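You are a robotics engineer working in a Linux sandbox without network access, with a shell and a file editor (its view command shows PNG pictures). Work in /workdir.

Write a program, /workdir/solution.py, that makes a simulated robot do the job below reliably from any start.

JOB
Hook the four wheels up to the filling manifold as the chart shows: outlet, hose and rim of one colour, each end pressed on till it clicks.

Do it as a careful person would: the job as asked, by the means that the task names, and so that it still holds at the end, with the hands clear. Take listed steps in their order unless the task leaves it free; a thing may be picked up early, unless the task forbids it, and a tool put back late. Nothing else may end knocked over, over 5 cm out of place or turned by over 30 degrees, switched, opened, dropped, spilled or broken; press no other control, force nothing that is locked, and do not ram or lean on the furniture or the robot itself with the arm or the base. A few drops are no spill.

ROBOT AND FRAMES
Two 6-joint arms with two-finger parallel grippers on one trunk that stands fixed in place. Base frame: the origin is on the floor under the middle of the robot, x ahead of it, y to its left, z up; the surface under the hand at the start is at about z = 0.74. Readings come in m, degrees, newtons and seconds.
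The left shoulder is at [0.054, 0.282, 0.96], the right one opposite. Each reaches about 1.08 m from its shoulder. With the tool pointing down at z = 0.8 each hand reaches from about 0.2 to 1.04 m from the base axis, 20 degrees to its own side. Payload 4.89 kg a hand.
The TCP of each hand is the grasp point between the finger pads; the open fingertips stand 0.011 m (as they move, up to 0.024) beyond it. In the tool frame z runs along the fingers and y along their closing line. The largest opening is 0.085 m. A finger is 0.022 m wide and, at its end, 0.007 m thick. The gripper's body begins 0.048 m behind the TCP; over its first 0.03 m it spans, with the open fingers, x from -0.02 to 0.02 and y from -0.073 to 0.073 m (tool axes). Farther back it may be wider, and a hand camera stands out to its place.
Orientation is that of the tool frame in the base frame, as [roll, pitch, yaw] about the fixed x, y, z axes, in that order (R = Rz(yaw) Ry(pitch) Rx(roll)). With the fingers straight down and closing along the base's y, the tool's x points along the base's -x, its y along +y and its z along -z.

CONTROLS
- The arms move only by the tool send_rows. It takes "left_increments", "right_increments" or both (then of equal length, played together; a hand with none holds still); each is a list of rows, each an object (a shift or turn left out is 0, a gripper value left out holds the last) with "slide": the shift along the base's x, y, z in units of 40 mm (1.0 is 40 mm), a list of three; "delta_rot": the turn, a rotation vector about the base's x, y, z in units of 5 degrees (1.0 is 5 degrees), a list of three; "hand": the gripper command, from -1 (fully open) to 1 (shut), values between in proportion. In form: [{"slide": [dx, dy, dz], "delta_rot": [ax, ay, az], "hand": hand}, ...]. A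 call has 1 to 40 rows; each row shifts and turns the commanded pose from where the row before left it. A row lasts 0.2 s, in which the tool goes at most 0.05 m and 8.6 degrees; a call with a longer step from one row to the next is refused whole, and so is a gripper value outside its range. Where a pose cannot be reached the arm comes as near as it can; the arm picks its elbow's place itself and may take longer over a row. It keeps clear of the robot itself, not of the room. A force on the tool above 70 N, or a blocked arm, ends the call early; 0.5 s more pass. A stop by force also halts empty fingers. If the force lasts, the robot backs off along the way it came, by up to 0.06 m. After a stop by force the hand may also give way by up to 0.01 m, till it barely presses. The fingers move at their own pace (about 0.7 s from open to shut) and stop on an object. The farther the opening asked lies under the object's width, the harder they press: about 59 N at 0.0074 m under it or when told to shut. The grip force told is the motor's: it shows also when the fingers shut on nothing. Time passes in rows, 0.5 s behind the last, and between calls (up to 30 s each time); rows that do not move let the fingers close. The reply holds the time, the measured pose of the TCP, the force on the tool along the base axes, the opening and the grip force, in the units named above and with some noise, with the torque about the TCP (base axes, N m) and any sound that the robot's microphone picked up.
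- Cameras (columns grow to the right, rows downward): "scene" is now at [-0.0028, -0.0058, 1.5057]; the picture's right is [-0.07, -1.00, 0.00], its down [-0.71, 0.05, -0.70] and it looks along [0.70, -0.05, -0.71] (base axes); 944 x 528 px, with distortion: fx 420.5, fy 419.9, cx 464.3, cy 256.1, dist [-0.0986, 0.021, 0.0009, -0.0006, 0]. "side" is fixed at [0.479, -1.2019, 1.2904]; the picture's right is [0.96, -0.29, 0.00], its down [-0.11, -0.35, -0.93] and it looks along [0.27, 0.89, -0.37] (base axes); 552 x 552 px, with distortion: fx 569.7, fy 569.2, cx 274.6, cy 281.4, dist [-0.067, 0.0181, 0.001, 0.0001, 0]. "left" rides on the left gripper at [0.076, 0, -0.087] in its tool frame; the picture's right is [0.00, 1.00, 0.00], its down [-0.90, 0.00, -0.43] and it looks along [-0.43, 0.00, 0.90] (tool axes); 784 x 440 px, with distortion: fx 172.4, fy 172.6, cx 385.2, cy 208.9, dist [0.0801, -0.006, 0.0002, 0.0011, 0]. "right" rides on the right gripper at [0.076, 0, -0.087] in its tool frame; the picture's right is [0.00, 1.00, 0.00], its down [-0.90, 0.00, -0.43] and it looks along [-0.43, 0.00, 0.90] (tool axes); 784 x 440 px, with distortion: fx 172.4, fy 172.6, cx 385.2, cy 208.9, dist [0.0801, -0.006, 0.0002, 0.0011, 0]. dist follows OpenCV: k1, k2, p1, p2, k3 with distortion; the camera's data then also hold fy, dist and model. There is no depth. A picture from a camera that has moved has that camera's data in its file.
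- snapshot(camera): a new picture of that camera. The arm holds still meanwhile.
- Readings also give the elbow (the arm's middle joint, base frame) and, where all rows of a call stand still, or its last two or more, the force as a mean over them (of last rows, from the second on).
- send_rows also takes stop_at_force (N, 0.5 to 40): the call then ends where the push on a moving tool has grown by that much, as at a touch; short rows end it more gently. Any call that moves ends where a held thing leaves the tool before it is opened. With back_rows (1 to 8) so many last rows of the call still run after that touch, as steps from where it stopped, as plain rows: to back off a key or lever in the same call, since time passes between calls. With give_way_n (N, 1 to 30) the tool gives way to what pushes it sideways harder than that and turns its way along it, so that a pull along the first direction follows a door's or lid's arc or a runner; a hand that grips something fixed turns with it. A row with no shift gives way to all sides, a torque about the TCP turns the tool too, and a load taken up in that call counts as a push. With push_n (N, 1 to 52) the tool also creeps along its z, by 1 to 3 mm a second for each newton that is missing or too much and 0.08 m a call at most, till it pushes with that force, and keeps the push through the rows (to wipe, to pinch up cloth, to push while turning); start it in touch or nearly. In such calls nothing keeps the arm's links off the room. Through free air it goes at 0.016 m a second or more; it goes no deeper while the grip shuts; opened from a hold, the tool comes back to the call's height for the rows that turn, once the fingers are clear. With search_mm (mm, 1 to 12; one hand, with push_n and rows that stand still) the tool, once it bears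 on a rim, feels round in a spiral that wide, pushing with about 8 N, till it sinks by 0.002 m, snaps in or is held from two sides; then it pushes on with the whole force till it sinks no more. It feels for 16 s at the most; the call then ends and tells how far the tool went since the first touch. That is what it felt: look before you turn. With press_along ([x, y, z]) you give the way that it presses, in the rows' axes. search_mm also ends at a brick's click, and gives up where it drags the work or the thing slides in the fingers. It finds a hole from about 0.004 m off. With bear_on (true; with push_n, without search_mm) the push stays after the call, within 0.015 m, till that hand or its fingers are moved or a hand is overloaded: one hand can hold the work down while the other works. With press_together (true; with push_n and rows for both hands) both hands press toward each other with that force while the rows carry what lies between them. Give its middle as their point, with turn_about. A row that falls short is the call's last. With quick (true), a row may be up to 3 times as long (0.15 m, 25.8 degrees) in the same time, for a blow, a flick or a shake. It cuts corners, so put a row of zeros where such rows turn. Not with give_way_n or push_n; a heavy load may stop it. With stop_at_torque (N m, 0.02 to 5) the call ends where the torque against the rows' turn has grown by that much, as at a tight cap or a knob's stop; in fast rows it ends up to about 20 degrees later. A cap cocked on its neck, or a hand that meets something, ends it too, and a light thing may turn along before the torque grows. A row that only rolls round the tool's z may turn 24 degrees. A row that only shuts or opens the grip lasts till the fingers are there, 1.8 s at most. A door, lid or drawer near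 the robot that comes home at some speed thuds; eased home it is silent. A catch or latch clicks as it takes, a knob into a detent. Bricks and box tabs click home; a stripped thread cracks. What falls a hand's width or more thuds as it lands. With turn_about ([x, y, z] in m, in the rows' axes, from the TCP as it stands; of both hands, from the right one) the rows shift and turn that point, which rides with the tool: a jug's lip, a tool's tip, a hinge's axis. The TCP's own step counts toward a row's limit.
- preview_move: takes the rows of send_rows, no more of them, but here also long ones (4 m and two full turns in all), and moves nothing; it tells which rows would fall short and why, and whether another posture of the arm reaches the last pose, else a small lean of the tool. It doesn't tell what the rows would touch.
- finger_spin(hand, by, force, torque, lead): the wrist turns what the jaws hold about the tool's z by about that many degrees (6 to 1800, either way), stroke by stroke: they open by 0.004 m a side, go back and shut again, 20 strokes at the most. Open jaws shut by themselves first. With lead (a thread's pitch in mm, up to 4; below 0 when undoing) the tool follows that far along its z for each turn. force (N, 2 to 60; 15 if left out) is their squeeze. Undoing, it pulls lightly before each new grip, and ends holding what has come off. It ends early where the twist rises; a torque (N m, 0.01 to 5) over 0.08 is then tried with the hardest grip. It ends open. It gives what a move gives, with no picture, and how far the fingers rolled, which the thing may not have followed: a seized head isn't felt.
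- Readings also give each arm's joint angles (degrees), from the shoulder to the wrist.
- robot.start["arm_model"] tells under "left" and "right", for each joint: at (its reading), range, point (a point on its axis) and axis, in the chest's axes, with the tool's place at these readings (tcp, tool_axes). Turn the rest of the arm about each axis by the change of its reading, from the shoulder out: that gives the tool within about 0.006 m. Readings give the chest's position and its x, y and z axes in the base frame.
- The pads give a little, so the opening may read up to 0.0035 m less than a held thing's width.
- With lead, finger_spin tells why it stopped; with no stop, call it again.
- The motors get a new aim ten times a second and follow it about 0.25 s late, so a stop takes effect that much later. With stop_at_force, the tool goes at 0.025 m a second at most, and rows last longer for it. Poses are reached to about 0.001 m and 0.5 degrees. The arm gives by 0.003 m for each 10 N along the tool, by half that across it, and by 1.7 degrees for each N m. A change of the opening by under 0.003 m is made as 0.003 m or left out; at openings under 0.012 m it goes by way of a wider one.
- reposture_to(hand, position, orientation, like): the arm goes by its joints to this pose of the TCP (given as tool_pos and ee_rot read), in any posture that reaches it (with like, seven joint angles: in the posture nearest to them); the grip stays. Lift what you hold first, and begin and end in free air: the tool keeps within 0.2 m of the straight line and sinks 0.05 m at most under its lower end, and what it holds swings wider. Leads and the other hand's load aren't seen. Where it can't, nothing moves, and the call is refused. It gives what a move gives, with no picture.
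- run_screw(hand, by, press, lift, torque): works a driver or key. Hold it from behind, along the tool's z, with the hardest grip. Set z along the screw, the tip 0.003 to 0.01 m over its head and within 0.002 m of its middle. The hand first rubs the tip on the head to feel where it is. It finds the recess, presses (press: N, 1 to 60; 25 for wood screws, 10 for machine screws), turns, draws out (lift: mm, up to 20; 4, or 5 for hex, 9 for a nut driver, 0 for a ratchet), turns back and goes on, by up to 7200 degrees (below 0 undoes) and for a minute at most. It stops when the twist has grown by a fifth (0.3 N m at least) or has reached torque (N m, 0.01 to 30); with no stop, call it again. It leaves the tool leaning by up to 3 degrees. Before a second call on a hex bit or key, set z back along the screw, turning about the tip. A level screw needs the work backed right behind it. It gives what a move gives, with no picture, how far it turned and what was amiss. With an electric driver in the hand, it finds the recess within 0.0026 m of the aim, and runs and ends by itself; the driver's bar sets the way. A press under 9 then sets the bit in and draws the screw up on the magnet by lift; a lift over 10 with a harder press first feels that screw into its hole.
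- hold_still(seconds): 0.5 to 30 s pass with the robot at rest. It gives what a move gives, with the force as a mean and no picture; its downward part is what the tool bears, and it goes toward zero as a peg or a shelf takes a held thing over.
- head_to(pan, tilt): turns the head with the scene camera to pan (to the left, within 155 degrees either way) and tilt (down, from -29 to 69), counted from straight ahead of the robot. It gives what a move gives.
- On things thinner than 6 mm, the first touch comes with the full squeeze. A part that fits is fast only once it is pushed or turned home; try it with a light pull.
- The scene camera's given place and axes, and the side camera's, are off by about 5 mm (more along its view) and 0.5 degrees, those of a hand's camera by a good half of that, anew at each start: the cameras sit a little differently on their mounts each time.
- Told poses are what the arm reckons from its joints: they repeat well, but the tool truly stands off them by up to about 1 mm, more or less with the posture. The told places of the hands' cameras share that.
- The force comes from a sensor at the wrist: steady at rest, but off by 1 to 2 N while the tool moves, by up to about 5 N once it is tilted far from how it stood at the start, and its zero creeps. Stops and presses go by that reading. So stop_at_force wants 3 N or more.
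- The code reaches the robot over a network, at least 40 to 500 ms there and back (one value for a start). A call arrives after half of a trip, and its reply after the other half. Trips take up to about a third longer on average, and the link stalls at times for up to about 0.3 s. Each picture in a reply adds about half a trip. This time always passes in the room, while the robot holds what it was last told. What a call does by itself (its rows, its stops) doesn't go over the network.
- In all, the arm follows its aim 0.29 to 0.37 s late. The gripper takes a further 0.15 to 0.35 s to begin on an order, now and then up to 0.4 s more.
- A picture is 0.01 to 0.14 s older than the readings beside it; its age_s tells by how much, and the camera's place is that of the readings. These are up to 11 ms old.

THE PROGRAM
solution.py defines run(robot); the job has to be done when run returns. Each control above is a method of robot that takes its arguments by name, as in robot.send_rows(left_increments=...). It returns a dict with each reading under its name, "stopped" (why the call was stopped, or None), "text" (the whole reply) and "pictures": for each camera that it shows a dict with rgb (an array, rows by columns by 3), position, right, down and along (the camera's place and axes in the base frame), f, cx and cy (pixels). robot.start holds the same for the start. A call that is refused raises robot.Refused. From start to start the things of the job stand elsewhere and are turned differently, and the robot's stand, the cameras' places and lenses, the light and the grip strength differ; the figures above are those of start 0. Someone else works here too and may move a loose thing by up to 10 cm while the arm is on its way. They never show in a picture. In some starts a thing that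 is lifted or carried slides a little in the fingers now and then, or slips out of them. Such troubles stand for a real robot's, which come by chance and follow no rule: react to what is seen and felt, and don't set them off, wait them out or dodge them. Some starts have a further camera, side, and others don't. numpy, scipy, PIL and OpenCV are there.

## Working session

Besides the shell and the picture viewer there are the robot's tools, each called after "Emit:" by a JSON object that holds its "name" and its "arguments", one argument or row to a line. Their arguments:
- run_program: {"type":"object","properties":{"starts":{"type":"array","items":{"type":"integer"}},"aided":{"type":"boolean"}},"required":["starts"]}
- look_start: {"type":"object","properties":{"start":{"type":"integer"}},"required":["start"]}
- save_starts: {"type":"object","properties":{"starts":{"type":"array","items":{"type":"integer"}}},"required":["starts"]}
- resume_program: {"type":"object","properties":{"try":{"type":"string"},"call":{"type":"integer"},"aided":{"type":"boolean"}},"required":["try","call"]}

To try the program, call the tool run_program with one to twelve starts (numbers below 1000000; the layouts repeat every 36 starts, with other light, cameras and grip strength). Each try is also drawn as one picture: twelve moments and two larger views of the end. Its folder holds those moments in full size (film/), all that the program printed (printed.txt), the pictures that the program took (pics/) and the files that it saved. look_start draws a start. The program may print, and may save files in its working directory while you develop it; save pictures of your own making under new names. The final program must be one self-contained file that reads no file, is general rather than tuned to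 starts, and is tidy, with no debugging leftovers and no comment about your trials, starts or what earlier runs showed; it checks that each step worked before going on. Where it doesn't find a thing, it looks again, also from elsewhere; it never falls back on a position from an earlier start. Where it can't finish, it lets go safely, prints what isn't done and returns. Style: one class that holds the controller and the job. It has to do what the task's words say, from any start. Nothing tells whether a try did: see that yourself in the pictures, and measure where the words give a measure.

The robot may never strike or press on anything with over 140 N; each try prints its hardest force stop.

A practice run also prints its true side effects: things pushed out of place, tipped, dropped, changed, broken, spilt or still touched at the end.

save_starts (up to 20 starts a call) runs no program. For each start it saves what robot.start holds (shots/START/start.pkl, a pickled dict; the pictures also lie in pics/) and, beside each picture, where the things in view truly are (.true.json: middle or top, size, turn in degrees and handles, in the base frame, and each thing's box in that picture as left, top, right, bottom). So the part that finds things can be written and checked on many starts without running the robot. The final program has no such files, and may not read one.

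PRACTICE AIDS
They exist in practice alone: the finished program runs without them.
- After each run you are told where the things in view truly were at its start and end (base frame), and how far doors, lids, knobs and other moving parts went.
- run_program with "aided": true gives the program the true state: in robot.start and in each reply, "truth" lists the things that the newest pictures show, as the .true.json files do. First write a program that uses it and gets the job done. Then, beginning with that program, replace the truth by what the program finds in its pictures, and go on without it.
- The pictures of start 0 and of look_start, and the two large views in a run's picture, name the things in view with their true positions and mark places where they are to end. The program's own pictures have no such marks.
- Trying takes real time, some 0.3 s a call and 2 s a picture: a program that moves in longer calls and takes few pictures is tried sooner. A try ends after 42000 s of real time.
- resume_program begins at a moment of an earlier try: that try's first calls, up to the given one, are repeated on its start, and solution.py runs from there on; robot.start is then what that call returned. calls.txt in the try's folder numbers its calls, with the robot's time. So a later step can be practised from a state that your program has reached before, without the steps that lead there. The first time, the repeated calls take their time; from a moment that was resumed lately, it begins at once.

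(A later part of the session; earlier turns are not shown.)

```bash
cd /workdir && cat src/e_plan.py
```

```text
# ---------------------------------------------------------------- room for the gripper

@lru_cache
def gripper_points(opening):
    return np.vstack([block_points(block, 0.009) for block in gripper_blocks(opening)])


def placed(pose, points):
    return pose[0] + points @ pose[1].T


def moved(pose, offset):
    return pose[0] + offset, pose[1]


def count_inside(blocks, poses, points, margin=0.005):
    """How many of the points lie in or close to some blocks of the tool, in any of some poses."""
    x, y, z = np.array([(points - position) @ rotation for position, rotation in poses]).T
    inside = np.zeros(x.shape, bool)
    for one, other in np.array(blocks):
        part = np.clip((z - one[0]) / (other[0] - one[0]), 0, 1)
        near_z, x0, x1, y0, y1 = (start + part * (end - start) for start, end in zip(one, other))
        inside |= np.max([np.abs(z - near_z), x0 - x, x - x1, y0 - y, y - y1], 0) < margin
    return inside.any(1).sum()


def room_of(scene, poses, opening):
    """The least gap between the gripper in some poses and the things that do not give way."""
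    return clearance(scene, np.vstack([placed(pose, gripper_points(opening)) for pose in poses])).min()


def other_hoses(scene, colour):
    """Points on the hoses of the other colours and on their loose ends."""
    points = [cloud for paint, cloud in scene.hoses.items() if paint != colour]
    points += [cone(fit.middle, fit.axis, start, end, radius - 0.003)[::4] for fit in scene.ends.values()
               if fit.colour != colour for start, end, radius, _ in FITTING[fit.kind].parts]
    return np.vstack(points)


def can_reach(scene, hand, poses):
    """Whether an arm gets to all these poses with its wrist clear of the table and the work."""
    if not all(reachable(hand, *pose) for pose in poses):
        return False
    joints = np.vstack([posture(hand, *pose).joints for pose in poses])
    return min(clearance(scene, joints).min(), joints[:, 2].min() - TABLE) > 0.08


def holding(held, place, azimuth, dip=90):
    """The tool's pose with the held end at a place, its tip dipping by some degrees, its hose toward an azimuth."""
    cos, sin = np.cos(np.radians(dip)), np.sin(np.radians(dip))
    rotation = (frame(sin * DOWN - cos * level(azimuth), cos * DOWN + sin * level(azimuth))
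                @ frame(held.axis, np.array([0, 0, 1.0])).T)
    return place - rotation @ held.middle, rotation


def facing(pose):
    """The azimuth toward which a pose leads the hose of a held end."""
    return azimuth_of(np.cross(DOWN, pose[1][:, 1]))


def in_tool(pose, fit):
    return Record(middle=(fit.middle - pose[0]) @ pose[1], axis=fit.axis @ pose[1])


def pivoted(held, degrees):
    """A held end as it would sit after turning between the pads."""
    axis = turn((0, 1, 0), degrees) @ held.axis
    return Record(middle=held.middle + 0.004 * (axis - held.axis), axis=axis)


def grasps_of(scene, fit):
    """The ways to take a hose end, the fingers slanting so that its tip stands free, or else a piece of hose."""
    slants, least_depth = ((90, 65, 45), 0.002) if fit.kind == "hose" else ((45, 55, 65, 75), 0.0055)
    own = scene.hoses[fit.colour]
    soft = np.vstack([other_hoses(scene, fit.colour), own[np.linalg.norm(own - fit.middle, axis=1) > 0.045]])
    soft = soft[np.linalg.norm((soft - fit.middle)[:, :2], axis=1) < 0.2]
    up, sideways = across(fit.axis)
    options = []
    for slant, roll in product(slants, range(-180, 180, 12)):
        inward = -np.cos(np.radians(roll)) * up - np.sin(np.radians(roll)) * sideways
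        rotation = frame(np.cos(np.radians(slant)) * fit.axis + np.sin(np.radians(slant)) * inward, fit.axis)
        corner = fit.middle + fit.axis * min(0, 0.016 - 0.022 * np.sin(np.radians(slant)))
        touching = corner - rotation @ (-0.011, 0, finger_reach(GRIP_WIDTH)), rotation
        for opening in (0.036, 0.027):
            lowest = min(placed(touching, gripper_points(width))[:, 2].min() for width in (opening, GRIP_WIDTH))
            depth = min(0.012, (lowest - TABLE - 0.0012) / max(-inward[2], 0.05))
            if depth < least_depth or inward[2] > 0.3:
                continue
            pose = moved(touching, inward * depth)
            way_in = [moved(pose, -inward * back) for back in (0, 0.012, 0.03, APPROACH)]
            room = room_of(scene, way_in[::2], opening)
            if room < 0.002:
                continue
            way_in += [moved(way_in[-1], rise * UP) for rise in (0.03, 0.07, 0.11, 0.15)]
            tip = finger_reach(opening)
            jaws = [[(z, -0.011, 0.011, -opening / 2 - 0.008, opening / 2 + 0.008) for z in (tip, tip - 0.035)]]
            cost = (0.05 * abs(slant - slants[0]) + 400 * max(least_depth + 0.002 - depth, 0) + 0.6 * (opening < 0.03)
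                    + 300 * max(0.008 - room, 0) + 0.5 * (1 + rotation[2, 2]) + 0.003 * abs(roll)
                    + count_inside(jaws, [pose], soft, 0.0035)
                    + 0.1 * count_inside(gripper_blocks(opening), way_in, soft))
            options.append(Record(pose=pose, inward=inward, opening=opening, slant=slant, cost=cost,
                                  held=in_tool(pose, fit)))
    return options


def best_grasp(scene, hand, grasps, luck):
    """The cheapest of some grasps that a hand can reach. Luck adds to each cost, so that a second try differs."""
    for grasp in sorted(grasps, key=lambda grasp: grasp.cost + luck()):
        if can_reach(scene, hand, [grasp.pose, moved(grasp.pose, -APPROACH * grasp.inward)]):
            return grasp
    return None


def seatings_of(scene, fit, held, opening=LET_GO):
    """The azimuths from which a held end can be pressed on and left again, with what each costs."""
    place, soft = seated_middle(scene, fit.colour, fit.kind), other_hoses(scene, fit.colour)
    options = []
    for azimuth in range(-130, 131, 10):
        pose = holding(held, place, azimuth)
        way = [pose, moved(pose, 0.035 * UP), moved(pose, 0.075 * UP), moved(pose, 0.015 * UP - 0.04 * level(azimuth))]
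        room = room_of(scene, way[::3], opening)
        if room > 0.002:
            cost = 300 * max(0.005 - room, 0) + 0.08 * count_inside(gripper_blocks(opening), way, soft)
            options.append(Record(azimuth=azimuth, place=place, way=way, cost=cost))
    return options


# ---------------------------------------------------------------- leading a hose

def hose_length(scene, colour):
    outer = np.linalg.norm(scene.sockets[colour, "plug"] - scene.manifold.middle) > OUTLET_PITCH
    return OUTER_HOSE if outer else INNER_HOSE


def anchor_of(scene, colour):
    """The socket of the end that is on, for a hose that is begun; None for a loose one."""
    return next((scene.sockets[colour, kind] for kind in FITTING if (colour, kind) in scene.on), None)


def loose_ends(scene, colour):
    """Where the paint stops at those ends of a hose that were found lying loose."""
    return [fit.middle + 0.01 * fit.axis for fit in scene.ends.values() if fit.colour == colour]


def runs_from(points, place):
    """How far along a traced hose its points lie from the one nearest to a place."""
    gaps = np.linalg.norm(points[:, None] - points, axis=-1)
    links = np.maximum(gaps * (gaps < 0.02), minimum_spanning_tree(gaps).toarray())
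    return dijkstra(links, directed=False, indices=np.linalg.norm(points - place, axis=1).argmin())


def far_end(scene, colour, place):
    """The end of a loose hose that lies farther along it from a place."""
    ends = loose_ends(scene, colour)
    points = np.vstack([scene.hoses[colour], place] + ends)
    runs = runs_from(points, place)
    if len(ends) == 2:
        return ends[runs[-2:].argmax()]
    return points[np.argmax(runs * (runs < hose_length(scene, colour) + 0.08))]


def lies_on(upper, lower):
    """Whether one traced hose lies across another."""
    def count_over(points, others):
        offsets = points[:, None] - others[others[:, 2] < TABLE + 0.03]
        near = (np.linalg.norm(offsets[..., :2], axis=-1) < 0.011) & (np.abs(offsets[..., 2]) < 0.025)
        return ((offsets[..., 2] * near).sum(1) > 0.003 * near.sum(1)).sum()

    return count_over(upper, lower) > max(2, 1.5 * count_over(lower, upper))


def astray(scene, colour):
    """Whether a hose lies over or among the manifold and the wheels."""
    points = scene.hoses[colour]
    behind = (points - scene.manifold.middle) @ scene.manifold.front < 0.015
    return (behind & (clearance(scene, points * (1, 1, 0) + (TABLE + 0.03) * UP) < 0.005)).sum() > 5


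def landing_cost(scene, colour, spot):
    """How ill a spot suits a hose's free end. It belongs on the open strip in front of the manifold."""
    spot = at_height(spot, TABLE + 0.01)
    offset = spot - scene.manifold.middle
    before, room = offset @ scene.manifold.front, clearance(scene, spot)
    if not 0.02 < before < 0.18 or abs(offset @ scene.manifold.along) > 0.56 or room < 0.02:
        return np.inf
    gaps = [np.linalg.norm(fit.middle - spot) for fit in scene.ends.values() if fit.colour != colour]
    crowd = sum((np.linalg.norm(points - spot, axis=1) < 0.025).sum() for paint, points in scene.hoses.items() if paint != colour)
    return (50 * max(0.06 - room, 0) + 50 * max(before - 0.125, 0) + 0.04 * crowd
            + sum(30 * max(0.045 - gap, 0) for gap in gaps))


def span_of(link, height):
    """How far off on the table the free end of a taut hose lies when its other end is held at a height."""
    return np.sqrt(max(link ** 2 - (height - TABLE - 0.01) ** 2, 0))


def towed(scene, link, free, places):
    """Where a hose's free end comes to lie when the hose is led through some places, and what that way costs.

    It costs to draw the end over things, and to push the hose together or swing it round while its end lies.
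    """
    path = np.vstack([np.linspace(start, end, 1 + int(np.linalg.norm(end - start) / 0.025), endpoint=False)
                      for start, end in zip(places, places[1:])] + [places[-1]])
    track = []
    for place in path:
        offset = (free - place) * (1, 1, 0)
        offset *= min(1, span_of(link, place[2]) / (np.linalg.norm(offset) + 1e-9))
        free = at_height(place + offset, max(TABLE + 0.01, place[2] - link))
        track.append(free)
    track = np.array(track)
    chords = (track - path) / link
    flatness = np.linalg.norm(chords[:, :2], axis=1)
    caught = sum(clearance(scene, path + part * link * chords) < 0.005 for part in (0.7, 0.85, 1))
    snags = np.linalg.norm(np.diff(track[:, :2], axis=0), axis=1) @ (caught * flatness)[1:]
    pushed = np.maximum(-np.diff(np.linalg.norm(chords, axis=1)), 0).sum()
    swung = np.abs(wrap(np.diff(azimuth_of(chords.T)))) @ (np.minimum(flatness[1:], flatness[:-1]) > 0.15)
    return free, 10 * snags + 12 * pushed ** 2 + (swung / 90) ** 2


def hoisting(place, free, link):
    """Places that lift a hose from its near end until it hangs clear over where its free end lay."""
    top = at_height(free, TABLE + link + 0.06)
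    return [at_height(top + np.cos(angle) * (place - top), place[2] + np.sin(angle) * (top[2] - place[2]))
            for angle in np.radians([22, 45, 68, 90])]


def lowering(landing, place, link):
    """Places that set a hanging hose's free end down on a spot and lay the hose, taut, toward a place."""
    foot, toward = at_height(landing, TABLE + 0.01), unit((place - landing) * (1, 1, 0))
    angles = np.linspace(np.pi / 2, np.arcsin((place[2] - foot[2]) / link), 5)[:-1]
    return [foot + (link + 0.05) * UP] + [foot + link * (np.cos(angle) * toward + np.sin(angle) * UP) for angle in angles]


def bearing(scene, offset):
    """The azimuth of an offset, counted from the manifold's front."""
    return wrap(azimuth_of(offset) - azimuth_of(scene.manifold.front))


def sweeping(scene, anchor, start, end, radius, height):
    """Places that swing a hose round the end that is on, by the front, from one place toward another."""
    polar = [(bearing(scene, place - anchor), min(np.linalg.norm((place - anchor)[:2]), radius)) for place in (start, end)]
    return [at_height(anchor + distance * level(azimuth_of(scene.manifold.front) + angle), height)
            for angle, distance in np.linspace(*polar, 2 + int(abs(polar[1][0] - polar[0][0]) / 25))[:-1]]


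def turned_to(anchor, places, azimuths):
    """For each place the azimuth between two given ones that faces an anchor best, beginning with the first."""
    return [azimuths[0]] + [np.clip(azimuth_of(anchor - place), min(azimuths), max(azimuths)) for place in places[1:]]


def way_of(places, azimuths, dips):
    """Places, each with an azimuth and a dip; those given run evenly from the first place to the last."""
    at = np.linspace(1, 0, len(places))[::-1]
    return list(zip(places, *(np.interp(at, np.linspace(0, 1, len(values)), values) for values in (azimuths, dips))))


def trails_of(scene, fit):
    """The ways for a hose's first end to its socket: dragging the hose along, or hanging it up and laying it anew."""
    colour, front = fit.colour, scene.manifold.front
    over, link = at_height(scene.sockets[colour, fit.kind], CARRY), hose_length(scene, colour) - 0.027
    free, span = far_end(scene, colour, fit.middle), span_of(link, CARRY)
    trails = [Record(lift=[at_height(fit.middle, CARRY - 0.04)], carry=[over + before * front], cost=before)
              for before in (0.09, 0.13, 0.17)]
    for landing in (over + span * level(azimuth) for azimuth in range(-180, 180, 6)):
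        if np.isfinite(landing_cost(scene, colour, landing)):
            trails.append(Record(lift=hoisting(fit.middle, free, link), carry=lowering(landing, over, link), cost=2.5))
    soft = other_hoses(scene, colour)
    onward = bearing(scene, scene.sockets[colour, other_end(fit.kind)] - over)
    for trail in trails:
        trail.landing, cost = towed(scene, link, free, [fit.middle] + trail.lift + trail.carry + [over])
        trail.azimuth = azimuth_of(trail.landing - over)
        slack = 1 - np.linalg.norm((trail.landing - over)[:2]) / span
        arch = np.linspace(over, trail.landing, 20)[1:15]
        trail.cost += (cost + landing_cost(scene, colour, trail.landing + 0.04 * slack * front)
                       + max(abs(bearing(scene, trail.landing - over) - onward) - 130, 0) / 25
                       + 100 * max(0.012 - clearance(scene, arch).min(), 0)
                       + 0.2 * (cKDTree(soft).query(arch)[0] < 0.015).sum())
    return [trail for trail in trails if np.isfinite(trail.cost)]


def layings_of(scene, piece, free):
    """The ways to lay a hose that is held by a piece out straight, with its free end in front of the manifold."""
    manifold, colour, length = scene.manifold, piece.colour, hose_length(scene, piece.colour)
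    anchor, layings = anchor_of(scene, colour), []
    if anchor is not None:
        run = length + 0.03 - piece.beyond
        radius, height = (np.interp(run, (0.08, 0.15, 0.22, 0.28, 0.35, 0.5), values) for values in
                          ((0.04, 0.105, 0.15, 0.21, 0.28, 0.43), (0.16, 0.145, 0.08, 0.025, 0.014, 0.014)))
        for angle in range(-180, 180, 6):
            place = at_height(anchor + radius * level(angle), TABLE + height)
            sweep = sweeping(scene, anchor, piece.middle, place, 0.55 * run, min(CARRY + piece.beyond, CARRY + 0.4 * run))
            cost = landing_cost(scene, colour, anchor + (length - 0.06) * level(angle))
            layings.append(Record(lift=sweep[:1], carry=sweep[1:], place=place, azimuth=wrap(angle + 180), cost=cost))
        return [laying for laying in layings if np.isfinite(laying.cost)]
    link = length - 0.015 - piece.beyond
    ends = np.array([fit.middle for fit in scene.ends.values() if fit.colour != colour]).reshape(-1, 3)
    lying = cKDTree(other_hoses(scene, colour))
    for before, along, sign in product((0.07, 0.095, 0.12, 0.145), np.arange(-0.48, 0.49, 0.06), (1, -1)):
        place = at_height(manifold.middle + before * manifold.front + along * manifold.along, TABLE + 0.014)
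        toward = sign * manifold.along
        near_cost = landing_cost(scene, colour, place - piece.beyond * toward)
        low = CARRY - 0.04 + piece.beyond
        for lift, carry, cost in (([at_height(piece.middle, low)], [at_height(place + 0.15 * toward, low)], 0),
                                  (hoisting(piece.middle, free, link), lowering(place + (link + 0.07) * toward, place, link), 2)):
            if np.isfinite(near_cost):
                landing, towing = towed(scene, link, free, [piece.middle] + lift + carry + [place])
                line = np.linspace(place, landing + 0.07 * unit(landing - place), 20)
                cost += (near_cost + towing + landing_cost(scene, colour, line[-1]) + 20 * (link - (landing - place) @ toward)
                         + 100 * np.maximum(0.035 - np.linalg.norm(line[:, None] - ends, axis=-1).min(0), 0).sum()
                         + 0.4 * (lying.query(line)[0] < 0.018).sum())
                layings.append(Record(lift=lift, carry=carry, place=place, azimuth=azimuth_of(toward), cost=cost))
    return [laying for laying in layings if np.isfinite(laying.cost)]


# ---------------------------------------------------------------- plans

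def turn_of(scene, colour):
    """How long a hose may wait. One that is begun goes first, then one that lies in the way.

    The others fill the row of outlets from its middle, so that no outlet is left between two hoses.
    """
    if anchor_of(scene, colour) is not None:
        return -30
    if astray(scene, colour):
        return -12
    taken = [scene.sockets[paint, "plug"] for paint, _ in scene.on] or [scene.manifold.middle]
    apart = np.linalg.norm(taken - scene.sockets[colour, "plug"], axis=1).min() > 1.2 * OUTLET_PITCH
    return 3 * (hose_length(scene, colour) == OUTER_HOSE) + 9 * apart


def ranked_tasks(scene):
    """A rank for each end to put on and each hose to lay anew. A hose that covers or crowds another may go before it."""
    turns = {colour: turn_of(scene, colour) for colour in PAINT if any((colour, kind) not in scene.on for kind in FITTING)}
    pairs = list(permutations(turns, 2))
    covering = [(one, other) for one, other in pairs if lies_on(scene.hoses[one], scene.hoses[other])]
    crowding = [(one, other) for one, other in pairs for end in loose_ends(scene, other)
                if (np.linalg.norm(scene.hoses[one] - end, axis=1) < 0.03).any()]
    ranks = {}
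    for colour, rank in turns.items():
        delay = 8 * any(other == colour for _, other in covering)
        ranks.update({end: rank + delay for end in scene.ends if end[0] == colour})
        ranks[colour, "hose"] = 4.5 + min([rank + delay] + [turns[other] + delay / 4 for one, other in covering + crowding if one == colour])
    return ranks


def cheapest(scene, plans):
    """The plan that costs least once its ways are turned into poses that the arm can reach; None if there is none."""
    best = Record(cost=np.inf)
    for plan in sorted(plans, key=lambda plan: plan.cost)[:200]:
        if plan.cost >= best.cost:
            break
        wanted = [holding(plan.grasp.held, *step) for step in plan.lift + plan.carry]
        poses = [within_reach(plan.hand, pose) for pose in wanted]
        if can_reach(scene, plan.hand, poses) and room_of(scene, poses, GRIP_WIDTH) > 0:
            path = [pose for start, end in zip(poses, poses[1:] + [plan.goal]) for pose in between(plan.hand, start, end, 0.03)]
            plan.cost += (8 * sum(np.linalg.norm(pose[0] - aim[0]) for pose, aim in zip(poses, wanted))
                          + 0.08 * count_inside(gripper_blocks(GRIP_WIDTH), path, other_hoses(scene, plan.fit.colour)))
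            plan.lift, plan.carry = poses[:len(plan.lift)], poses[len(plan.lift):]
            best = min(best, plan, key=lambda plan: plan.cost)
    return best if np.isfinite(best.cost) else None


def press_plan(scene, fit, luck):
    """The cheapest way to bring a hose end to its socket."""
    grasps, anchor = grasps_of(scene, fit), anchor_of(scene, fit.colour)
    trails = trails_of(scene, fit) if anchor is None else []
    plans = []
    for hand, slant in product(SIDE, sorted({grasp.slant for grasp in grasps})):
        grasp = best_grasp(scene, hand, [grasp for grasp in grasps if grasp.slant == slant], luck)
        for seating in seatings_of(scene, fit, grasp.held) if grasp else []:
            if not can_reach(scene, hand, seating.way):
                continue
            azimuths, upright = (facing(grasp.pose), seating.azimuth), 90 - slant
            common = dict(hand=hand, fit=fit, grasp=grasp, seating=seating, goal=seating.way[2])
            cost = grasp.cost + seating.cost + luck() + 30 * max(0.04 - posture(hand, *seating.way[2]).spare, 0)
            for trail in trails:
                plans.append(Record(**common, lift=way_of(trail.lift, azimuths[:1], [upright]), landing=trail.landing,
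                                    carry=way_of(trail.carry, azimuths[1:], [upright, 70]),
                                    cost=cost + trail.cost + (wrap(seating.azimuth - trail.azimuth) / 45) ** 2))
            for before in (0, 0.08) if anchor is not None else ():
                via = at_height(seating.place + before * scene.manifold.front, CARRY)
                sweep = sweeping(scene, anchor, fit.middle, via, hose_length(scene, fit.colour) - 0.12, CARRY)
                plans.append(Record(**common, lift=way_of(sweep[:1], azimuths[:1], [70]), landing=anchor,
                                    carry=way_of(sweep[1:] + [via], turned_to(anchor, sweep, azimuths)[1:] + [azimuths[1]], [90]),
                                    cost=cost + before + 0.3 * (wrap(seating.azimuth - azimuth_of(anchor - seating.place)) / 45) ** 2))
    return cheapest(scene, plans)


def reseat_plan(scene, colour, kind, last_azimuth, luck):
    """The cheapest way to grip an end that stands in its socket by its ferrule, across the way it was last held.

    The pads then set it upright, and their lowest corners bear on its shoulder, so that it cannot slide.
    """
    scene = Record(**{**vars(scene), "on": scene.on - {(colour, kind)}})
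    fit, axis = Record(colour=colour, kind=kind), unit([1, 0, 1])
    held = Record(axis=axis, middle=(0.011, 0, finger_reach(FERRULE_WIDTH)) - FITTING[kind].shoulder * axis)
    arch = scene.hoses[colour]
    arch = arch[np.linalg.norm((arch - scene.sockets[colour, kind])[:, :2], axis=1) > 0.025]
    opening = 0.056 if kind == "chuck" else LET_GO
    plans = [Record(hand=hand, fit=fit, seating=seating, opening=opening,
                    cost=seating.cost + luck() + 4 * (level(seating.azimuth) @ level(last_azimuth)) ** 2
                    + 0.08 * count_inside(gripper_blocks(opening), seating.way, arch) - SIDE[hand] * seating.place[1])
             for hand, seating in product(SIDE, seatings_of(scene, fit, held, opening)) if can_reach(scene, hand, seating.way)]
    return min(plans, key=lambda plan: plan.cost, default=None)


def laying_plans(scene, hand, piece, grasp, layings):
    """Plans that lay a hose down in each of some ways, with one hand and one grasp."""
    plans, upright = [], 90 - grasp.slant
    for laying in layings:
        goal = holding(grasp.held, laying.place, laying.azimuth, 0)
        if can_reach(scene, hand, [goal]) and room_of(scene, [goal], LET_GO) > 0.004:
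            azimuths = facing(grasp.pose), laying.azimuth
            turning = azimuths if anchor_of(scene, piece.colour) is not None else azimuths[1:]
            plans.append(Record(hand=hand, fit=piece, grasp=grasp, seating=None, goal=goal,
                                lift=way_of(laying.lift, azimuths[:1], [upright]),
                                carry=way_of(laying.carry + [laying.place + 0.04 * UP], turning, [upright, upright, 0]),
                                cost=grasp.cost + laying.cost + 30 * piece.beyond + abs(azimuths[1] - azimuths[0]) / 360))
    return plans


def pieces_of(scene, colour):
    """Straight pieces of a hose that might be gripped. Each points to the nearest free end, some way beyond it."""
    points, anchor, ends = scene.hoses[colour], anchor_of(scene, colour), loose_ends(scene, colour)
    if len(points) < 10:
        return []
    if anchor is None:
        one = far_end(scene, colour, points.mean(0))
        ways, wanted = [runs_from(points, end) for end in (one, far_end(scene, colour, one))], (0.06, 0.1, 0.16)
    else:
        length = hose_length(scene, colour)
        ways = [runs_from(points, end) for end in ends] + [length + 0.05 - runs_from(points, anchor + 0.02 * UP)]
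        wanted = np.arange(0.06, length - 0.07, 0.03)
    pieces = []
    for way, beyond in product(ways, wanted):
        near = np.abs(way - beyond) < 0.016
        if near.sum() >= 4 and np.ptp(points[near], axis=0).max() < 0.045:
            middle = points[near].mean(0)
            axis = unit((beyond - way[near]) @ (points[near] - middle))
            if middle[2] < TABLE + 0.008:
                middle, axis = at_height(middle, TABLE + HOSE_WIDTH / 2), unit(axis * (1, 1, 0))
            pieces.append(Record(colour=colour, kind="hose", middle=middle, axis=axis, beyond=beyond))
    return [piece for piece in pieces if all(np.linalg.norm(piece.middle - end) > 0.04 for end in ends)]


def shift_plan(scene, colour, luck):
    """The cheapest way to take a hose by a piece near its end and lay it out in front of the manifold."""
    plans = []
    for piece in pieces_of(scene, colour):
        grasps = grasps_of(scene, piece)
        chosen = {hand: best_grasp(scene, hand, grasps, luck) for hand in SIDE}
        if any(chosen.values()):
            layings = layings_of(scene, piece, far_end(scene, colour, piece.middle + piece.beyond * piece.axis))
            for laying in layings:
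                laying.cost += luck()
            plans += [plan for hand, grasp in chosen.items() if grasp for plan in laying_plans(scene, hand, piece, grasp, layings)]
    return cheapest(scene, plans)
```

```bash
cd /workdir && cat src/c_find2.py
```

```text
def clearance(scene, points):
    """How far points lie outside the wheels, the valves, the manifold and the hose ends that are on."""
    def outside(sideways, top):
        above = points[..., 2] - top
        return np.hypot(np.maximum(sideways, 0), np.maximum(above, 0)) + np.minimum(np.maximum(sideways, above), 0)

    def post(place, radius, top):
        return outside(np.hypot(points[..., 0] - place[0], points[..., 1] - place[1]) - radius, top)

    manifold = scene.manifold
    along = np.abs((points - manifold.middle) @ manifold.along)
    before = (points - manifold.middle) @ manifold.front
    gaps = [outside(np.maximum(along - 0.102, np.abs(before) - 0.018), TABLE + 0.04),
            outside(np.maximum(along - 0.117, np.abs(before) - 0.026), TABLE + 0.007),
            outside(np.maximum(along - 0.008, np.abs(before + 0.033) - 0.033), TABLE + 0.032)]
    for colour in PAINT:
        gaps += [post(scene.wheels[colour], TYRE_RADIUS, TYRE_TOP), post(scene.sockets[colour, "chuck"], 0.0065, VALVE_TOP),
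                 post(scene.sockets[colour, "plug"], 0.012, OUTLET_TOP)]
    for colour, kind in scene.on:
        gaps.append(post(scene.sockets[colour, kind], 0.0105, FITTING[kind].seated + 0.035))
    return np.min(gaps, 0)


def other_end(kind):
    return "chuck" if kind == "plug" else "plug"


def seated_middle(scene, colour, kind):
    return at_height(scene.sockets[colour, kind], FITTING[kind].seated)


def hose_pixels(view, scene, colour):
    """Where a view can show a hose of this colour: not where fixed things have the same colour."""
    fixed = [cone(scene.wheels[colour], UP, 0, 0, RIM_RADIUS + 0.003)]
    fixed += [cone(top, DOWN, 0, 0.03, 0.013) for (paint, kind), top in scene.sockets.items()
              if kind == "plug" and colour in (paint, "yellow")]
    if colour == "yellow":
        fixed.append(cone(at_height(scene.manifold.middle, TABLE + 0.022), scene.manifold.front, -0.016, -0.036, 0.011))
    return view.open * ~outline_mask(view.value.shape, [project(view, points) for points in fixed], 1)


def brass_of_others(scene):
    """The brass collars of the chucks found so far, which pass for yellow paint."""
    return ([fit.middle + 0.017 * fit.axis for fit in scene.ends.values() if fit.kind == "chuck"]
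            + [scene.sockets[end] for end in scene.on if end[0] != "yellow" and end[1] == "chuck"])


def trace_hose(views, scene, colour):
    """Points where the views agree on this colour, and how thick the painted thing is at each."""
    masks = [hose_pixels(view, scene, colour) for view in views]
    paints = [view.paint[colour] * mask for view, mask in zip(views, masks)]
    radii = [cv2.distanceTransform((paint > 0.5).astype(np.uint8), cv2.DIST_L2, 5) for paint in paints]
    near = [cv2.GaussianBlur(paint, (0, 0), 1.0) for paint in paints]
    heights = TABLE + np.arange(0.004, 0.27, 0.002)
    points, thickness = [np.zeros((0, 3))], [np.zeros(0)]
    for view, radius in zip(views, radii):
        ridge = (radius > 0) & (radius >= cv2.dilate(radius, np.ones((3, 3), np.uint8)) - 0.5)
        rows, columns = np.nonzero(ridge)
        _, some = np.unique(rows // 3 * 1000 + columns // 3, return_index=True)
        if not len(some):
            continue
        rays = rays_of(view, np.column_stack([columns[some], rows[some]]))
        rays = rays[rays[:, 2] < -0.35 * np.linalg.norm(rays, axis=1)]
        line = view.place + rays[:, None] * ((heights - view.place[2]) / rays[:, 2:])[..., None]
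        shown = seen = width = 0
        for other, mask, paint, size in zip(views, masks, near, radii):
            uv = project(other, line)
            depth = (line - other.place) @ other.axes[2]
            stretch = 1 + other.lens.dist[0] * np.minimum(((line - other.place) ** 2).sum(-1) / depth ** 2 - 1, 4)
            hit = np.minimum(sample(paint, uv) / 0.8, 1)
            shown, seen = shown + hit, seen + sample(mask, uv)
            width = width + hit * (sample(size, uv) - 0.5) * depth / other.lens.f / stretch
        width = width / (shown + 1e-6)
        score = shown / (seen + 1) - 0.3 * (heights - TABLE) + 10 * np.minimum(width, 0.008)
        score[:, :4] += 0.08
        offset = line - scene.manifold.middle
        score[(np.abs(offset @ scene.manifold.front + 0.04) > 0.35) | (np.abs(offset @ scene.manifold.along) > 0.65)] = 0
        score[clearance(scene, line) < -0.025] = 0
        best = np.arange(len(line)), score.argmax(1)
        sure = (score[best] > 0.6) & (shown[best] > 1.7)
        points.append(line[best][sure])
        thickness.append(2 * width[best][sure])
    points, thickness = np.vstack(points), np.concatenate(thickness)
    dense = cKDTree(points).query_ball_point(points, 0.008, return_length=True) >= 4
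    for place in brass_of_others(scene) if colour == "yellow" else ():
        dense &= np.linalg.norm(points - place, axis=1) > 0.012
    seats = [top for socket, top in scene.sockets.items() if socket in scene.on and socket[0] == colour]
    borne = np.any([points[:, 2] < TABLE + 0.13] + [np.linalg.norm(points - top, axis=1) < 0.26 for top in seats], 0)
    return points[dense & borne], thickness[dense & borne]


def thinned(points):
    """One point for each small cell, without those that stand alone or in small specks."""
    if not len(points):
        return points
    points = points[np.unique(np.round(points / 0.005), axis=0, return_index=True)[1]]
    gaps = np.linalg.norm(points[:, None] - points, axis=-1)
    count, groups = connected_components(gaps < 0.015, directed=False)
    sizes = np.array([gaps[groups == group][:, groups == group].max() for group in range(count)])
    return points[(np.bincount(groups)[groups] >= 6) & (sizes[groups] > 0.024)]


def fitting_solids(colour, kind, middle, axis):
    """A hose end's parts, with their values as (its paint, brass)."""
    yellow = int(colour == "yellow")
    values = {"paint": (1, yellow), "brass": (0.7 * yellow, 0.7), "steel": (0, 0)}
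    return [(cone(middle, axis, start, end, radius), values[material]) for start, end, radius, material in FITTING[kind].parts]


def fitting_patches(views, scene, colour, middle, axis=None):
    """The pixels around a hose end in each view, without those in which other things may hide it."""
    outline = middle + 0.03 * DIRECTIONS[::7] if axis is None else cone(middle, axis, -0.026, 0.028, 0.013)
    patches = []
    for view in views:
        patch = patch_around(view, outline, [view.paint[colour], view.paint["yellow"]], hose_pixels(view, scene, colour))
        if patch:
            rays = rays_of(view, patch.uv)
            rays /= np.linalg.norm(rays, axis=1)[:, None]
            ranges = np.linalg.norm(middle - view.place) - np.arange(0.015, 0.1, 0.008)
            patch.weight = patch.weight * (clearance(scene, view.place + rays[:, None] * ranges[:, None]).min(1) > -0.001)
            if colour != "yellow":
                patch.ground[:, 1] = patch.shown[:, 1]
            if patch.weight.mean() > 0.3:
                patches.append(patch)
    return patches


def rest_height(kind, axis):
    """How high the middle of a hose end lies when the end touches the table."""
    return TABLE + max(radius * np.hypot(*axis[:2]) - along * axis[2]
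                       for *ends, radius, _ in FITTING[kind].parts[2:] for along in ends)


def fit_fitting(patches, colour, kind, middle, axis, spread=(0.006, 0.006, 0.006, 0.5, 0.5), toward=None, resting=False):
    """The pose of a hose end near a guess, free or resting on the table.

    The spread is along it, up (or toward a given side), sideways, and for its turns up and sideways.
    """
    up, sideways = across(axis) if toward is None else frame(axis, toward).T[:2]

    def pose(x):
        place, way = middle + x[:3] @ [axis, up, sideways], unit(axis + x[3:] @ [up, sideways])
        return at_height(place, rest_height(kind, way)) if resting else place, way

    x, misfit = fit_solids(lambda x: fitting_solids(colour, kind, *pose(x)), patches, spread)
    return Record(colour=colour, kind=kind, middle=pose(x)[0], axis=pose(x)[1], misfit=misfit)


def rested(patches, fit):
    """A hose end is taken to rest on the table, and to lie flat, where that fits about as well."""
    gap = fit.middle[2] - rest_height(fit.kind, fit.axis)
    if 0.002 < abs(gap) < 0.01:
        resting = fit_fitting(patches, fit.colour, fit.kind, fit.middle, fit.axis, resting=True)
        fit = resting if gap < 0 or resting.misfit < fit.misfit + 0.03 else fit
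    if gap < 0.01 and abs(fit.axis[2]) < 0.35:
        flat = fit_fitting(patches, fit.colour, fit.kind, fit.middle, unit(fit.axis * (1, 1, 0)),
                           (0.004, 1e-6, 0.004, 1e-5, 0.3), resting=True)
        if flat.misfit < fit.misfit + (0.1 if fit.axis[2] > 0 else 0.02) or abs(fit.axis[2]) < 0.07:
            return flat
    return fit


def best_fit(fits):
    return min(fits, key=lambda fit: fit.misfit)


def settled(patches, fit):
    """A hose end fitted anew after each view is allowed its own small error of aim."""
    solids = fitting_solids(fit.colour, fit.kind, fit.middle, fit.axis)
    for patch in patches:
        sight = fit.middle - patch.view.place
        aside = np.array(across(unit(sight)))
        x, _ = fit_solids(lambda x: [(points + x @ aside, values) for points, values in solids], [patch], [0.001, 0.001], 3)
        x = x / max(1, np.linalg.norm(x) / (0.006 * np.linalg.norm(sight)))
        patch.uv = patch.uv + project(patch.view, fit.middle) - project(patch.view, fit.middle + x @ aside)
    return fit_fitting(patches, fit.colour, fit.kind, fit.middle, fit.axis)


def likely_axes(views, scene, colour, middle):
    """Some directions in which a hose end about a place may point, from where paint shows behind it."""
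    tails = middle + DIRECTIONS[:, None] * np.array([-0.05, -0.04, -0.033, -0.028, -0.008, 0.008, 0.03])[:, None]
    paint = seen_at(views, [view.paint[colour] * hose_pixels(view, scene, colour) for view in views], tails)
    score = paint @ [0.4, 0.6, 0.8, 0.6, 0.5, 0.5, -0.5]
    score[middle[2] - 0.02 * np.abs(DIRECTIONS[:, 2]) < TABLE - 0.002] -= 1
    axes = []
    while len(axes) < 8:
        axes.append(DIRECTIONS[score.argmax()])
        score[DIRECTIONS @ axes[-1] > 0.9] = -9
    return axes


def fittings_near(views, scene, colour, middle, kinds):
    """The hose ends of some kinds that fit well about a place, whichever way they point."""
    views = sorted(views, key=lambda view: np.linalg.norm(view.place - middle))
    first, *axes = likely_axes(views, scene, colour, middle)
    around, fits = fitting_patches(views, scene, colour, middle)[:4], []
    for kind in kinds if len(around) > 1 else ():
        axes.sort(key=lambda axis: misfit_of(fitting_solids(colour, kind, middle, axis), around))
        rough = best_fit(fit_fitting(around, colour, kind, middle, axis) for axis in [first] + axes[:2])
        if (colour, kind) == ("yellow", "chuck"):
            rough = best_fit([rough, fit_fitting(around, colour, kind, rough.middle - 0.008 * rough.axis, rough.axis)])
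        patches = fitting_patches(views, scene, colour, rough.middle, rough.axis)[:7]
        patches.sort(key=lambda patch: misfit_of(fitting_solids(colour, kind, rough.middle, rough.axis), [patch]))
        if len(patches) > 1 and rough.misfit < GOOD_FIT + 0.2:
            clear = patches[:len(patches) - len(patches) // 4]
            fit = rested(clear, settled(clear, fit_fitting(clear, colour, kind, rough.middle, rough.axis)))
            fit.misfit = misfit_of(fitting_solids(colour, kind, fit.middle, fit.axis), patches)
            fits.append(fit)
    return [fit for fit in fits if fit.misfit < GOOD_FIT]


def find_fittings(views, scene, colour, points, thickness):
    """The loose ends of a hose, from the thick places among its points, the low ones first."""
    thick = (thickness > 0.0095) & (thickness < 0.026) & (clearance(scene, points) > -0.02)
    for socket, top in scene.sockets.items():
        thick &= np.linalg.norm(points - top - 0.015 * UP * (socket in scene.on), axis=1) > 0.02
    points = points[thick]
    weights = (thickness[thick] - 0.0085) ** 2 * np.where(points[:, 2] < TABLE + 0.035, 1, 0.05)
    kinds, fits, best = [kind for kind in FITTING if (colour, kind) not in scene.on], [], []
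    for _ in range(8):
        if len(points) < 2 or sum(fit.misfit < GOOD_FIT - 0.1 for fit in best) == len(kinds):
            break
        near = np.linalg.norm(points[:, None] - points, axis=-1) < 0.012
        group = near[(near @ weights).argmax()]
        middle = np.average(points[group], 0, weights[group])
        rest = np.linalg.norm(points - middle, axis=1) > 0.024
        points, weights = points[rest], weights[rest]
        fits += fittings_near(views, scene, colour, middle, kinds)
        pairs = [pair for pair in permutations(fits, 2)
                 if pair[0].kind != pair[1].kind and np.linalg.norm(pair[0].middle - pair[1].middle) > 0.018]
        best = min([[fit] for fit in fits] + pairs, default=[],
                   key=lambda choice: sum(fit.misfit - GOOD_FIT for fit in choice))
    return best


def refit(view, scene, fit):
    """A hose end fitted anew in one close view, which leaves its depth and slope; None if it is gone or the other end."""
    toward = view.place - fit.middle if abs(fit.axis[2]) > 0.4 else None
    for _ in range(2):
        patches = fitting_patches([view], scene, fit.colour, fit.middle, fit.axis)
        if not patches:
            return None
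        fit = fit_fitting(patches, fit.colour, fit.kind, fit.middle, fit.axis, (0.003, 0.0001, 0.003, 0.003, 0.1), toward)
    other = fitting_solids(fit.colour, other_end(fit.kind), fit.middle, fit.axis)
    return fit if fit.misfit < min(GOOD_FIT + 0.1, misfit_of(other, patches) + 0.03) else None


def held_pose(view, fit, held):
    """Where a hose end has slid to between the fingers, in the tool frame; None if it does not show there."""
    position, rotation = view.tool

    def solids(slide):
        middle = position + rotation @ (held.middle + slide * held.axis)
        return fitting_solids(fit.colour, fit.kind, middle, rotation @ held.axis)

    in_shade = [np.minimum(2.5 * view.paint[colour], 1) for colour in (fit.colour, "yellow")]
    patch = patch_around(view, np.vstack([points for slide in (-0.008, 0.008) for points, _ in solids(slide)]),
                         in_shade, view.open)
    if not patch:
        return None
    if fit.colour != "yellow":
        patch.ground[:, 1] = patch.shown[:, 1]
    rough = min(np.linspace(-0.012, 0.012, 13), key=lambda slide: misfit_of(solids(slide), [patch]))
    x, misfit = fit_solids(lambda x: solids(rough + x[0]), [patch], [0.003])
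    return Record(middle=held.middle + (rough + x[0]) * held.axis, axis=held.axis) if misfit < 0.72 else None


def is_bare(views, scene, colour, kind):
    """Whether the views show a socket without the coloured grip that would stand on it."""
    points, balance = seated_middle(scene, colour, kind) + np.array([[0], [0.005]]) * UP, 0
    for view in views:
        uv = project(view, points)
        paint = {name: np.minimum(2 * sample(image, uv), 1) for name, image in view.paint.items()}
        bare = np.maximum(1 - sum(paint.values()), 0)
        balance += np.mean(sample(hose_pixels(view, scene, colour), uv) * (bare - paint[colour]))
    return balance > 0.75
```

```bash
cd /workdir && cat src/b_vision.py src/c_find.py
```

```text
# ---------------------------------------------------------------- pictures

def lens_of(picture):
    return Record(f=picture["f"], fy=picture.get("fy", picture["f"]), cx=picture["cx"], cy=picture["cy"],
                  dist=np.array(picture.get("dist", np.zeros(5)), float))


def pixels_of(lens, local):
    """Pixels of points given in a camera's own axes; points outside its field land far off."""
    depth = np.maximum(local[..., 2], 1e-4)
    x, y = local[..., 0] / depth, local[..., 1] / depth
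    r2 = x * x + y * y
    k1, k2, p1, p2, k3 = lens.dist
    gain = 1 + r2 * (k1 + r2 * (k2 + r2 * k3))
    uv = np.stack([lens.f * (x * gain + 2 * p1 * x * y + p2 * (r2 + 2 * x * x)) + lens.cx,
                   lens.fy * (y * gain + p1 * (r2 + 2 * y * y) + 2 * p2 * x * y) + lens.cy], -1)
    wide = r2 > 8
    uv[wide] = np.stack([x[wide], y[wide]], -1) / np.sqrt(r2[wide])[:, None] * 700 + (lens.cx, lens.cy)
    return uv


def project(view, points):
    return pixels_of(view.lens, (np.atleast_2d(points) - view.place) @ view.axes.T)


def rays_of(view, uv):
    lens = view.lens
    matrix = np.array([[lens.f, 0, lens.cx], [0, lens.fy, lens.cy], [0, 0, 1]])
    flat = cv2.undistortPointsIter(np.asarray(uv, float).reshape(-1, 1, 2), matrix, lens.dist, None, None,
                                   (3, 30, 1e-8)).reshape(-1, 2)
    return np.column_stack([flat, np.ones(len(flat))]) @ view.axes


def sample(image, uv):
    """The image between its pixels; zero outside."""
    flat = uv.reshape(-1, 2)
    return map_coordinates(image, [flat[:, 1], flat[:, 0]], order=1).reshape(uv.shape[:-1])


def outline_mask(shape, outlines, grow=0):
    """The pixels inside the convex hulls of some sets of image points."""
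    mask = np.zeros(shape, np.uint8)
    for uv in outlines:
        cv2.fillConvexPoly(mask, cv2.convexHull(np.round(uv * 8).astype(np.int32)), 1, shift=3)
    return cv2.dilate(mask, np.ones((2 * grow + 1, 2 * grow + 1), np.uint8)).astype(bool)


def paint_maps(rgb):
    """How much of each paint every pixel shows, and its brightness, after balancing the grey."""
    rgb = rgb.astype(np.float32)
    some = rgb[::4, ::4].reshape(-1, 3)
    grey = some[(some.max(1) < 245) & (some.min(1) > 60) & (np.ptp(some, axis=1) < 0.25 * some.max(1))]
    if len(grey) > 100:
        rgb /= np.median(grey / grey.mean(1, keepdims=True), 0)
    red, green, blue = np.moveaxis(rgb, 2, 0)
    value = rgb.max(2)
    u, v = (red - (green + blue) / 2) / (value + 15), 0.866 * (green - blue) / (value + 15)
    maps = {}
    for colour, (hue, slope, chroma) in PAINT.items():
        pure = np.array(cv2.cvtColor(np.float32([[[hue, 1, 1]]]), cv2.COLOR_HSV2RGB)[0, 0], float)
        cos, sin = unit([pure[0] - (pure[1] + pure[2]) / 2, 0.866 * (pure[1] - pure[2])])
        along, off = u * cos + v * sin, v * cos - u * sin
        share = np.clip((along - 0.07) / (0.88 * chroma - 0.07), 0, 1) * np.clip((value - 20) / 45, 0, 1)
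        maps[colour] = (share * np.exp(-(off / (0.025 + slope * np.abs(along))) ** 4)).astype(np.float32)
    return maps, value / 255


def camera_mount(pictures):
    """Where a hand camera truly sits (place and axes in the tool frame), from the open gripper's outline."""
    lens = lens_of(pictures[0])
    along = np.linspace(0, 1, 7)[None, :, None]
    half = GRIPPER_EDGES[:, None, 0] * (1 - along) + GRIPPER_EDGES[:, None, 1] * along
    edges = np.concatenate([half, half[:, ::-1] * (1, -1, 1)])

    def mount(x):
        return Record(place=CAMERA_PLACE + x[3:6], axes=Rotation.from_rotvec(x[:3]).as_matrix() @ CAMERA_AXES, lens=lens)

    run = np.gradient(project(mount(np.zeros(6)), edges), axis=1)
    normal = np.stack([run[..., 1], -run[..., 0]], -1) / np.linalg.norm(run, axis=-1, keepdims=True)
    greys = [picture["rgb"].max(2) / 255.0 for picture in pictures]
    bright = cv2.GaussianBlur(np.minimum(np.max(greys, 0), 0.45), (0, 0), 2)
    places = np.array(list(product(np.arange(-0.021, 0.0211, 0.0015), repeat=3)))
    outlines = project(mount(np.zeros(6)), edges - places[:, None, None])
    contrast = (sample(bright, outlines + 3 * normal) - sample(bright, outlines - 3 * normal)).mean((1, 2))
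    x = np.r_[0, 0, 0, places[contrast.argmax()], 0]
    for reach in (8, 5, 3):
        steps = np.arange(-reach, reach + 0.1, 0.25)
        start = project(mount(x), edges)
        lines = start[..., None, :] + steps[:, None] * normal[..., None, :]
        rise = np.array([gaussian_filter1d(sample(grey, lines), 3, order=1, mode="nearest") for grey in greys])
        weight = np.clip(rise.max(-1) / 0.025 - 0.3, 0, 1)
        peak = np.clip(rise - 0.6 * rise.max(-1, keepdims=True), 0, None) + 1e-12
        peak *= np.abs(steps - steps[rise.argmax(-1)][..., None]) < 2
        found = peak @ steps / peak.sum(-1)

        def misfit(x):
            """The last parameter is how far blur moves all edges outward."""
            off = ((project(mount(x), edges) - start) * normal).sum(-1) + x[6] - found
            return np.r_[(weight * off).ravel() / np.sqrt(len(greys)), x[:3] / 0.001, x[3:6] / 0.02, x[6]]

        x = least_squares(misfit, x, loss="soft_l1", f_scale=reach / 8, x_scale=[0.003] * 6 + [1]).x
    return mount(x)


def tool_rotation(picture):
    return np.array([picture["right"], picture["down"], picture["along"]], float).T @ CAMERA_AXES


def make_view(picture, mount, told_place, opening):
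    """A hand camera's picture with its true pose, its paint maps and what the gripper leaves open."""
    rotation = tool_rotation(picture)
    position = picture["position"] - rotation @ told_place
    view = Record(lens=mount.lens, place=position + rotation @ mount.place, axes=mount.axes @ rotation.T,
                  tool=(position, rotation))
    view.paint, view.value = paint_maps(picture["rgb"])
    blocks = [project(mount, block_points(block, 0.02)) for block in gripper_blocks(opening)[:-2]]
    view.open = (~outline_mask(view.value.shape, blocks, 1)).astype(np.float32)
    view.open[:2] = view.open[-2:] = view.open[:, :2] = view.open[:, -2:] = 0
    return view


def patch_around(view, points, images, weight):
    """The pixels around some points of a view: where they are, what the images show there, their weights."""
    uv = project(view, points)
    size = np.ptp(uv, axis=0).max()
    if size > 400:
        return None
    inside = outline_mask(weight.shape, [uv], int(3 + 0.08 * size)) & (weight > 0)
    stride = 1 + int(np.sqrt(inside.sum() / 2500))
    rows, columns = np.nonzero(inside[::stride, ::stride])
    rows, columns = rows * stride, columns * stride
    if len(rows) < 40:
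        return None
    shown = np.column_stack([image[rows, columns] for image in images])
    return Record(view=view, uv=np.column_stack([columns, rows]).astype(np.float32), weight=weight[rows, columns],
                  shown=shown, ground=np.zeros_like(shown), blur=1.6 + 0.7 * stride)


def paint_over(patch, solids):
    """What a patch would show of convex solids, each (points, values), the farthest drawn first."""
    drawn = patch.ground
    for points, values in sorted(solids, key=lambda solid: -np.linalg.norm(solid[0].mean(0) - patch.view.place)):
        hull = cv2.convexHull(project(patch.view, points).astype(np.float32))[:, 0].astype(float)
        run = np.roll(hull, -1, 0) - hull
        normal = np.column_stack([run[:, 1], -run[:, 0]]) / (np.linalg.norm(run, axis=1)[:, None] + 1e-9)
        outside = (normal @ patch.uv.T - (normal * hull).sum(1)[:, None]).max(0)
        cover = np.clip(0.5 - outside / patch.blur, 0, 1)[:, None]
        drawn = drawn + cover * (np.asarray(values) - drawn)
    return drawn


def misfit_of(solids, patches):
    """The share, 0 to 1, of what is drawn or shown in which solids and patches differ, in all but the worst patches."""
    shares = []
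    for patch in patches:
        drawn = paint_over(patch, solids)
        wrong = (np.clip(np.abs(drawn - patch.shown) - 0.2, 0, 0.6) / 0.6).max(1) @ patch.weight
        total = (np.maximum(drawn, patch.shown) - patch.ground).max(1) @ patch.weight
        shares.append((wrong + 5) / (total + 5))
    return np.mean(sorted(shares)[:len(shares) - len(shares) // 3])


def fit_solids(solids_at, patches, spread, rounds=12):
    """Fits solids to patches. Gives the parameters (zero at first, likely within spread) and the misfit."""
    spread = np.asarray(spread, float)

    def residuals(x):
        solids = solids_at(x)
        parts = [((paint_over(patch, solids) - patch.shown) * patch.weight[:, None]).ravel() for patch in patches]
        return np.concatenate(parts + [0.5 * x / spread])

    x, steps = np.zeros(len(spread)), np.where(spread < 0.01, 0.0002, 0.01)
    for _ in range(rounds):
        now = residuals(x)
        slopes = np.column_stack([residuals(x + step) - now for step in np.diag(steps)])
        trust = 1 / np.sqrt(1 + (now / 0.4) ** 2)
        trust[-len(x):] = 1
        move = np.linalg.solve(slopes.T @ (slopes * trust[:, None]), -slopes.T @ (now * trust))
        x = x + steps * move / max(1, np.abs(move).max() / 15)
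        if np.abs(move).max() < 0.3:
            break
    return x, misfit_of(solids_at(x), patches)


# ---------------------------------------------------------------- finding the work

def seen_at(views, images, points):
    """The mean of one image for each view at some points, over the views that show them."""
    total, count = 0, 0.2
    for view, image in zip(views, images):
        uv = project(view, points)
        weight = sample(view.open, uv)
        total, count = total + weight * sample(image, uv), count + weight
    return total / count


def table_grid(z, step):
    return np.stack(np.meshgrid(np.arange(0.45, 1.25, step), np.arange(-0.8, 0.8, step), [z], indexing="ij"), -1)[:, :, 0]


def ring_mean(image, step, inner, outer):
    span = np.arange(-int(outer / step), int(outer / step) + 1) * step
    distance = np.hypot(*np.meshgrid(span, span))
    ring = ((distance >= inner) & (distance <= outer)).astype(float)
    return cv2.filter2D(image, -1, ring / ring.sum())


def darkness(view, colour):
    return np.clip((0.42 - view.value) / 0.2, 0, 1) * (1 - view.paint[colour])


def find_wheel(views, colour):
    """The middle of the rim of this colour: a painted disc inside a dark tyre."""
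    step = 0.003
    grid = table_grid(RIM_TOP, step)
    paint = seen_at(views, [view.paint[colour] for view in views], grid)
    dark = seen_at(views, [darkness(view, colour) for view in views], grid)
    score = ring_mean(paint, step, 0.04, RIM_RADIUS) * ring_mean(dark, step, RIM_RADIUS + 0.001, 0.075)
    if score.max() < 0.2:
        return None
    best = grid[np.unravel_index(score.argmax(), score.shape)]
    weight = np.clip(score - 0.9 * score.max(), 0, None) * (np.linalg.norm(grid - best, axis=-1) < 0.02)
    return np.tensordot(weight, grid, 2) / weight.sum()


def rim_mask(view, wheel, radius, grow=0):
    return outline_mask(view.value.shape, [project(view, cone(wheel, UP, 0, 0, radius))], grow)


def find_valve(views, colour, wheel):
    """The top of a wheel's valve, from its black stem against the rim."""
    dark = [darkness(view, colour) for view in views]
    inside = [view.open * rim_mask(view, wheel, RIM_RADIUS - 0.004) for view in views]
    places = np.array([wheel + radius * level(angle) for angle in range(0, 360, 3)
                       for radius in VALVE_OFFSET + np.array([-0.003, 0, 0.003])])
    stems = places[:, None] + np.linspace(-0.015, 0.022, 8)[:, None] * UP
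    score = seen_at(views, [image * mask for image, mask in zip(dark, inside)], stems).mean(1)
    start = at_height(places[score.argmax()], VALVE_TOP)

    def solids(x):
        top = start + (x[0], x[1], 0)
        return [(cone(top, DOWN, 0.011, STEM_LENGTH, 0.005, 0.0062), [1])]

    patches = [patch_around(view, solids((0, 0))[0][0], [image], mask) for view, image, mask in zip(views, dark, inside)]
    patches = [patch for patch in patches if patch]
    if len(patches) < 2:
        return None
    x, misfit = fit_solids(solids, patches, [0.004, 0.004])
    return start + (x[0], x[1], 0) if misfit < 0.8 else None


def outlet_solids(top):
    """An outlet's brass mouth and nut and its painted sleeve, with their values as (paint, brass)."""
    return [(cone(top, DOWN, 0, 0.002, 0.0085), (0, 1)), (cone(top, DOWN, 0.002, 0.016, 0.012), (1, 0)),
            (cone(top, DOWN, 0.016, 0.028, 0.0095), (0, 1))]


def find_manifold(views, wheels):
    """The middle and the direction of the row of outlets, and the top of the outlet of each colour."""
    step = 0.003
    grid = table_grid(OUTLET_TOP - 0.008, step)
    maps = []
    for colour in PAINT:
        paint = seen_at(views, [view.paint[colour] for view in views], grid)
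        paint[np.linalg.norm(grid - wheels[colour], axis=-1) < TYRE_RADIUS] = 0
        maps.append(ring_mean(paint, step, 0.008, 0.013) - ring_mean(paint, step, 0.02, 0.028))
    slots = (np.arange(4) - 1.5) * OUTLET_PITCH
    best = Record(score=0.8)
    for yaw in range(0, 180, 2):
        moved = [[np.roll(image, -np.round(slot * level(yaw)[:2] / step).astype(int), (0, 1)) for image in maps]
                 for slot in slots]
        cell = np.unravel_index(np.sum([np.max(slot, 0) for slot in moved], 0).argmax(), maps[0].shape)
        for order in permutations(range(4)):
            score = sum(moved[slot][colour][cell] for colour, slot in enumerate(order))
            if score > best.score:
                best = Record(score=score, middle=at_height(grid[cell], OUTLET_TOP), yaw=yaw, slots=slots[list(order)])
    if best.score <= 0.8:
        return None

    def tops(x):
        return best.middle + (x[0], x[1], 0) + best.slots[:, None] * level(best.yaw + np.degrees(x[2]))

    def solids(x):
        channel = dict(zip(PAINT, np.eye(4)))
        return [(points, paint * channel[colour] + brass * channel["yellow"])
                for colour, top in zip(PAINT, tops(x)) for points, (paint, brass) in outlet_solids(top)]

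    patches = [patch_around(view, np.vstack([points for points, _ in outlet_solids(top)]), view.paint.values(), view.open)
               for view in views for top in tops(np.zeros(3))]
    x, _ = fit_solids(solids, [patch for patch in patches if patch], [0.004, 0.004, 0.06])
    along = level(best.yaw + np.degrees(x[2]))
    return Record(middle=tops(x).mean(0), along=along, front=np.cross(UP, along), outlets=dict(zip(PAINT, tops(x))))
```

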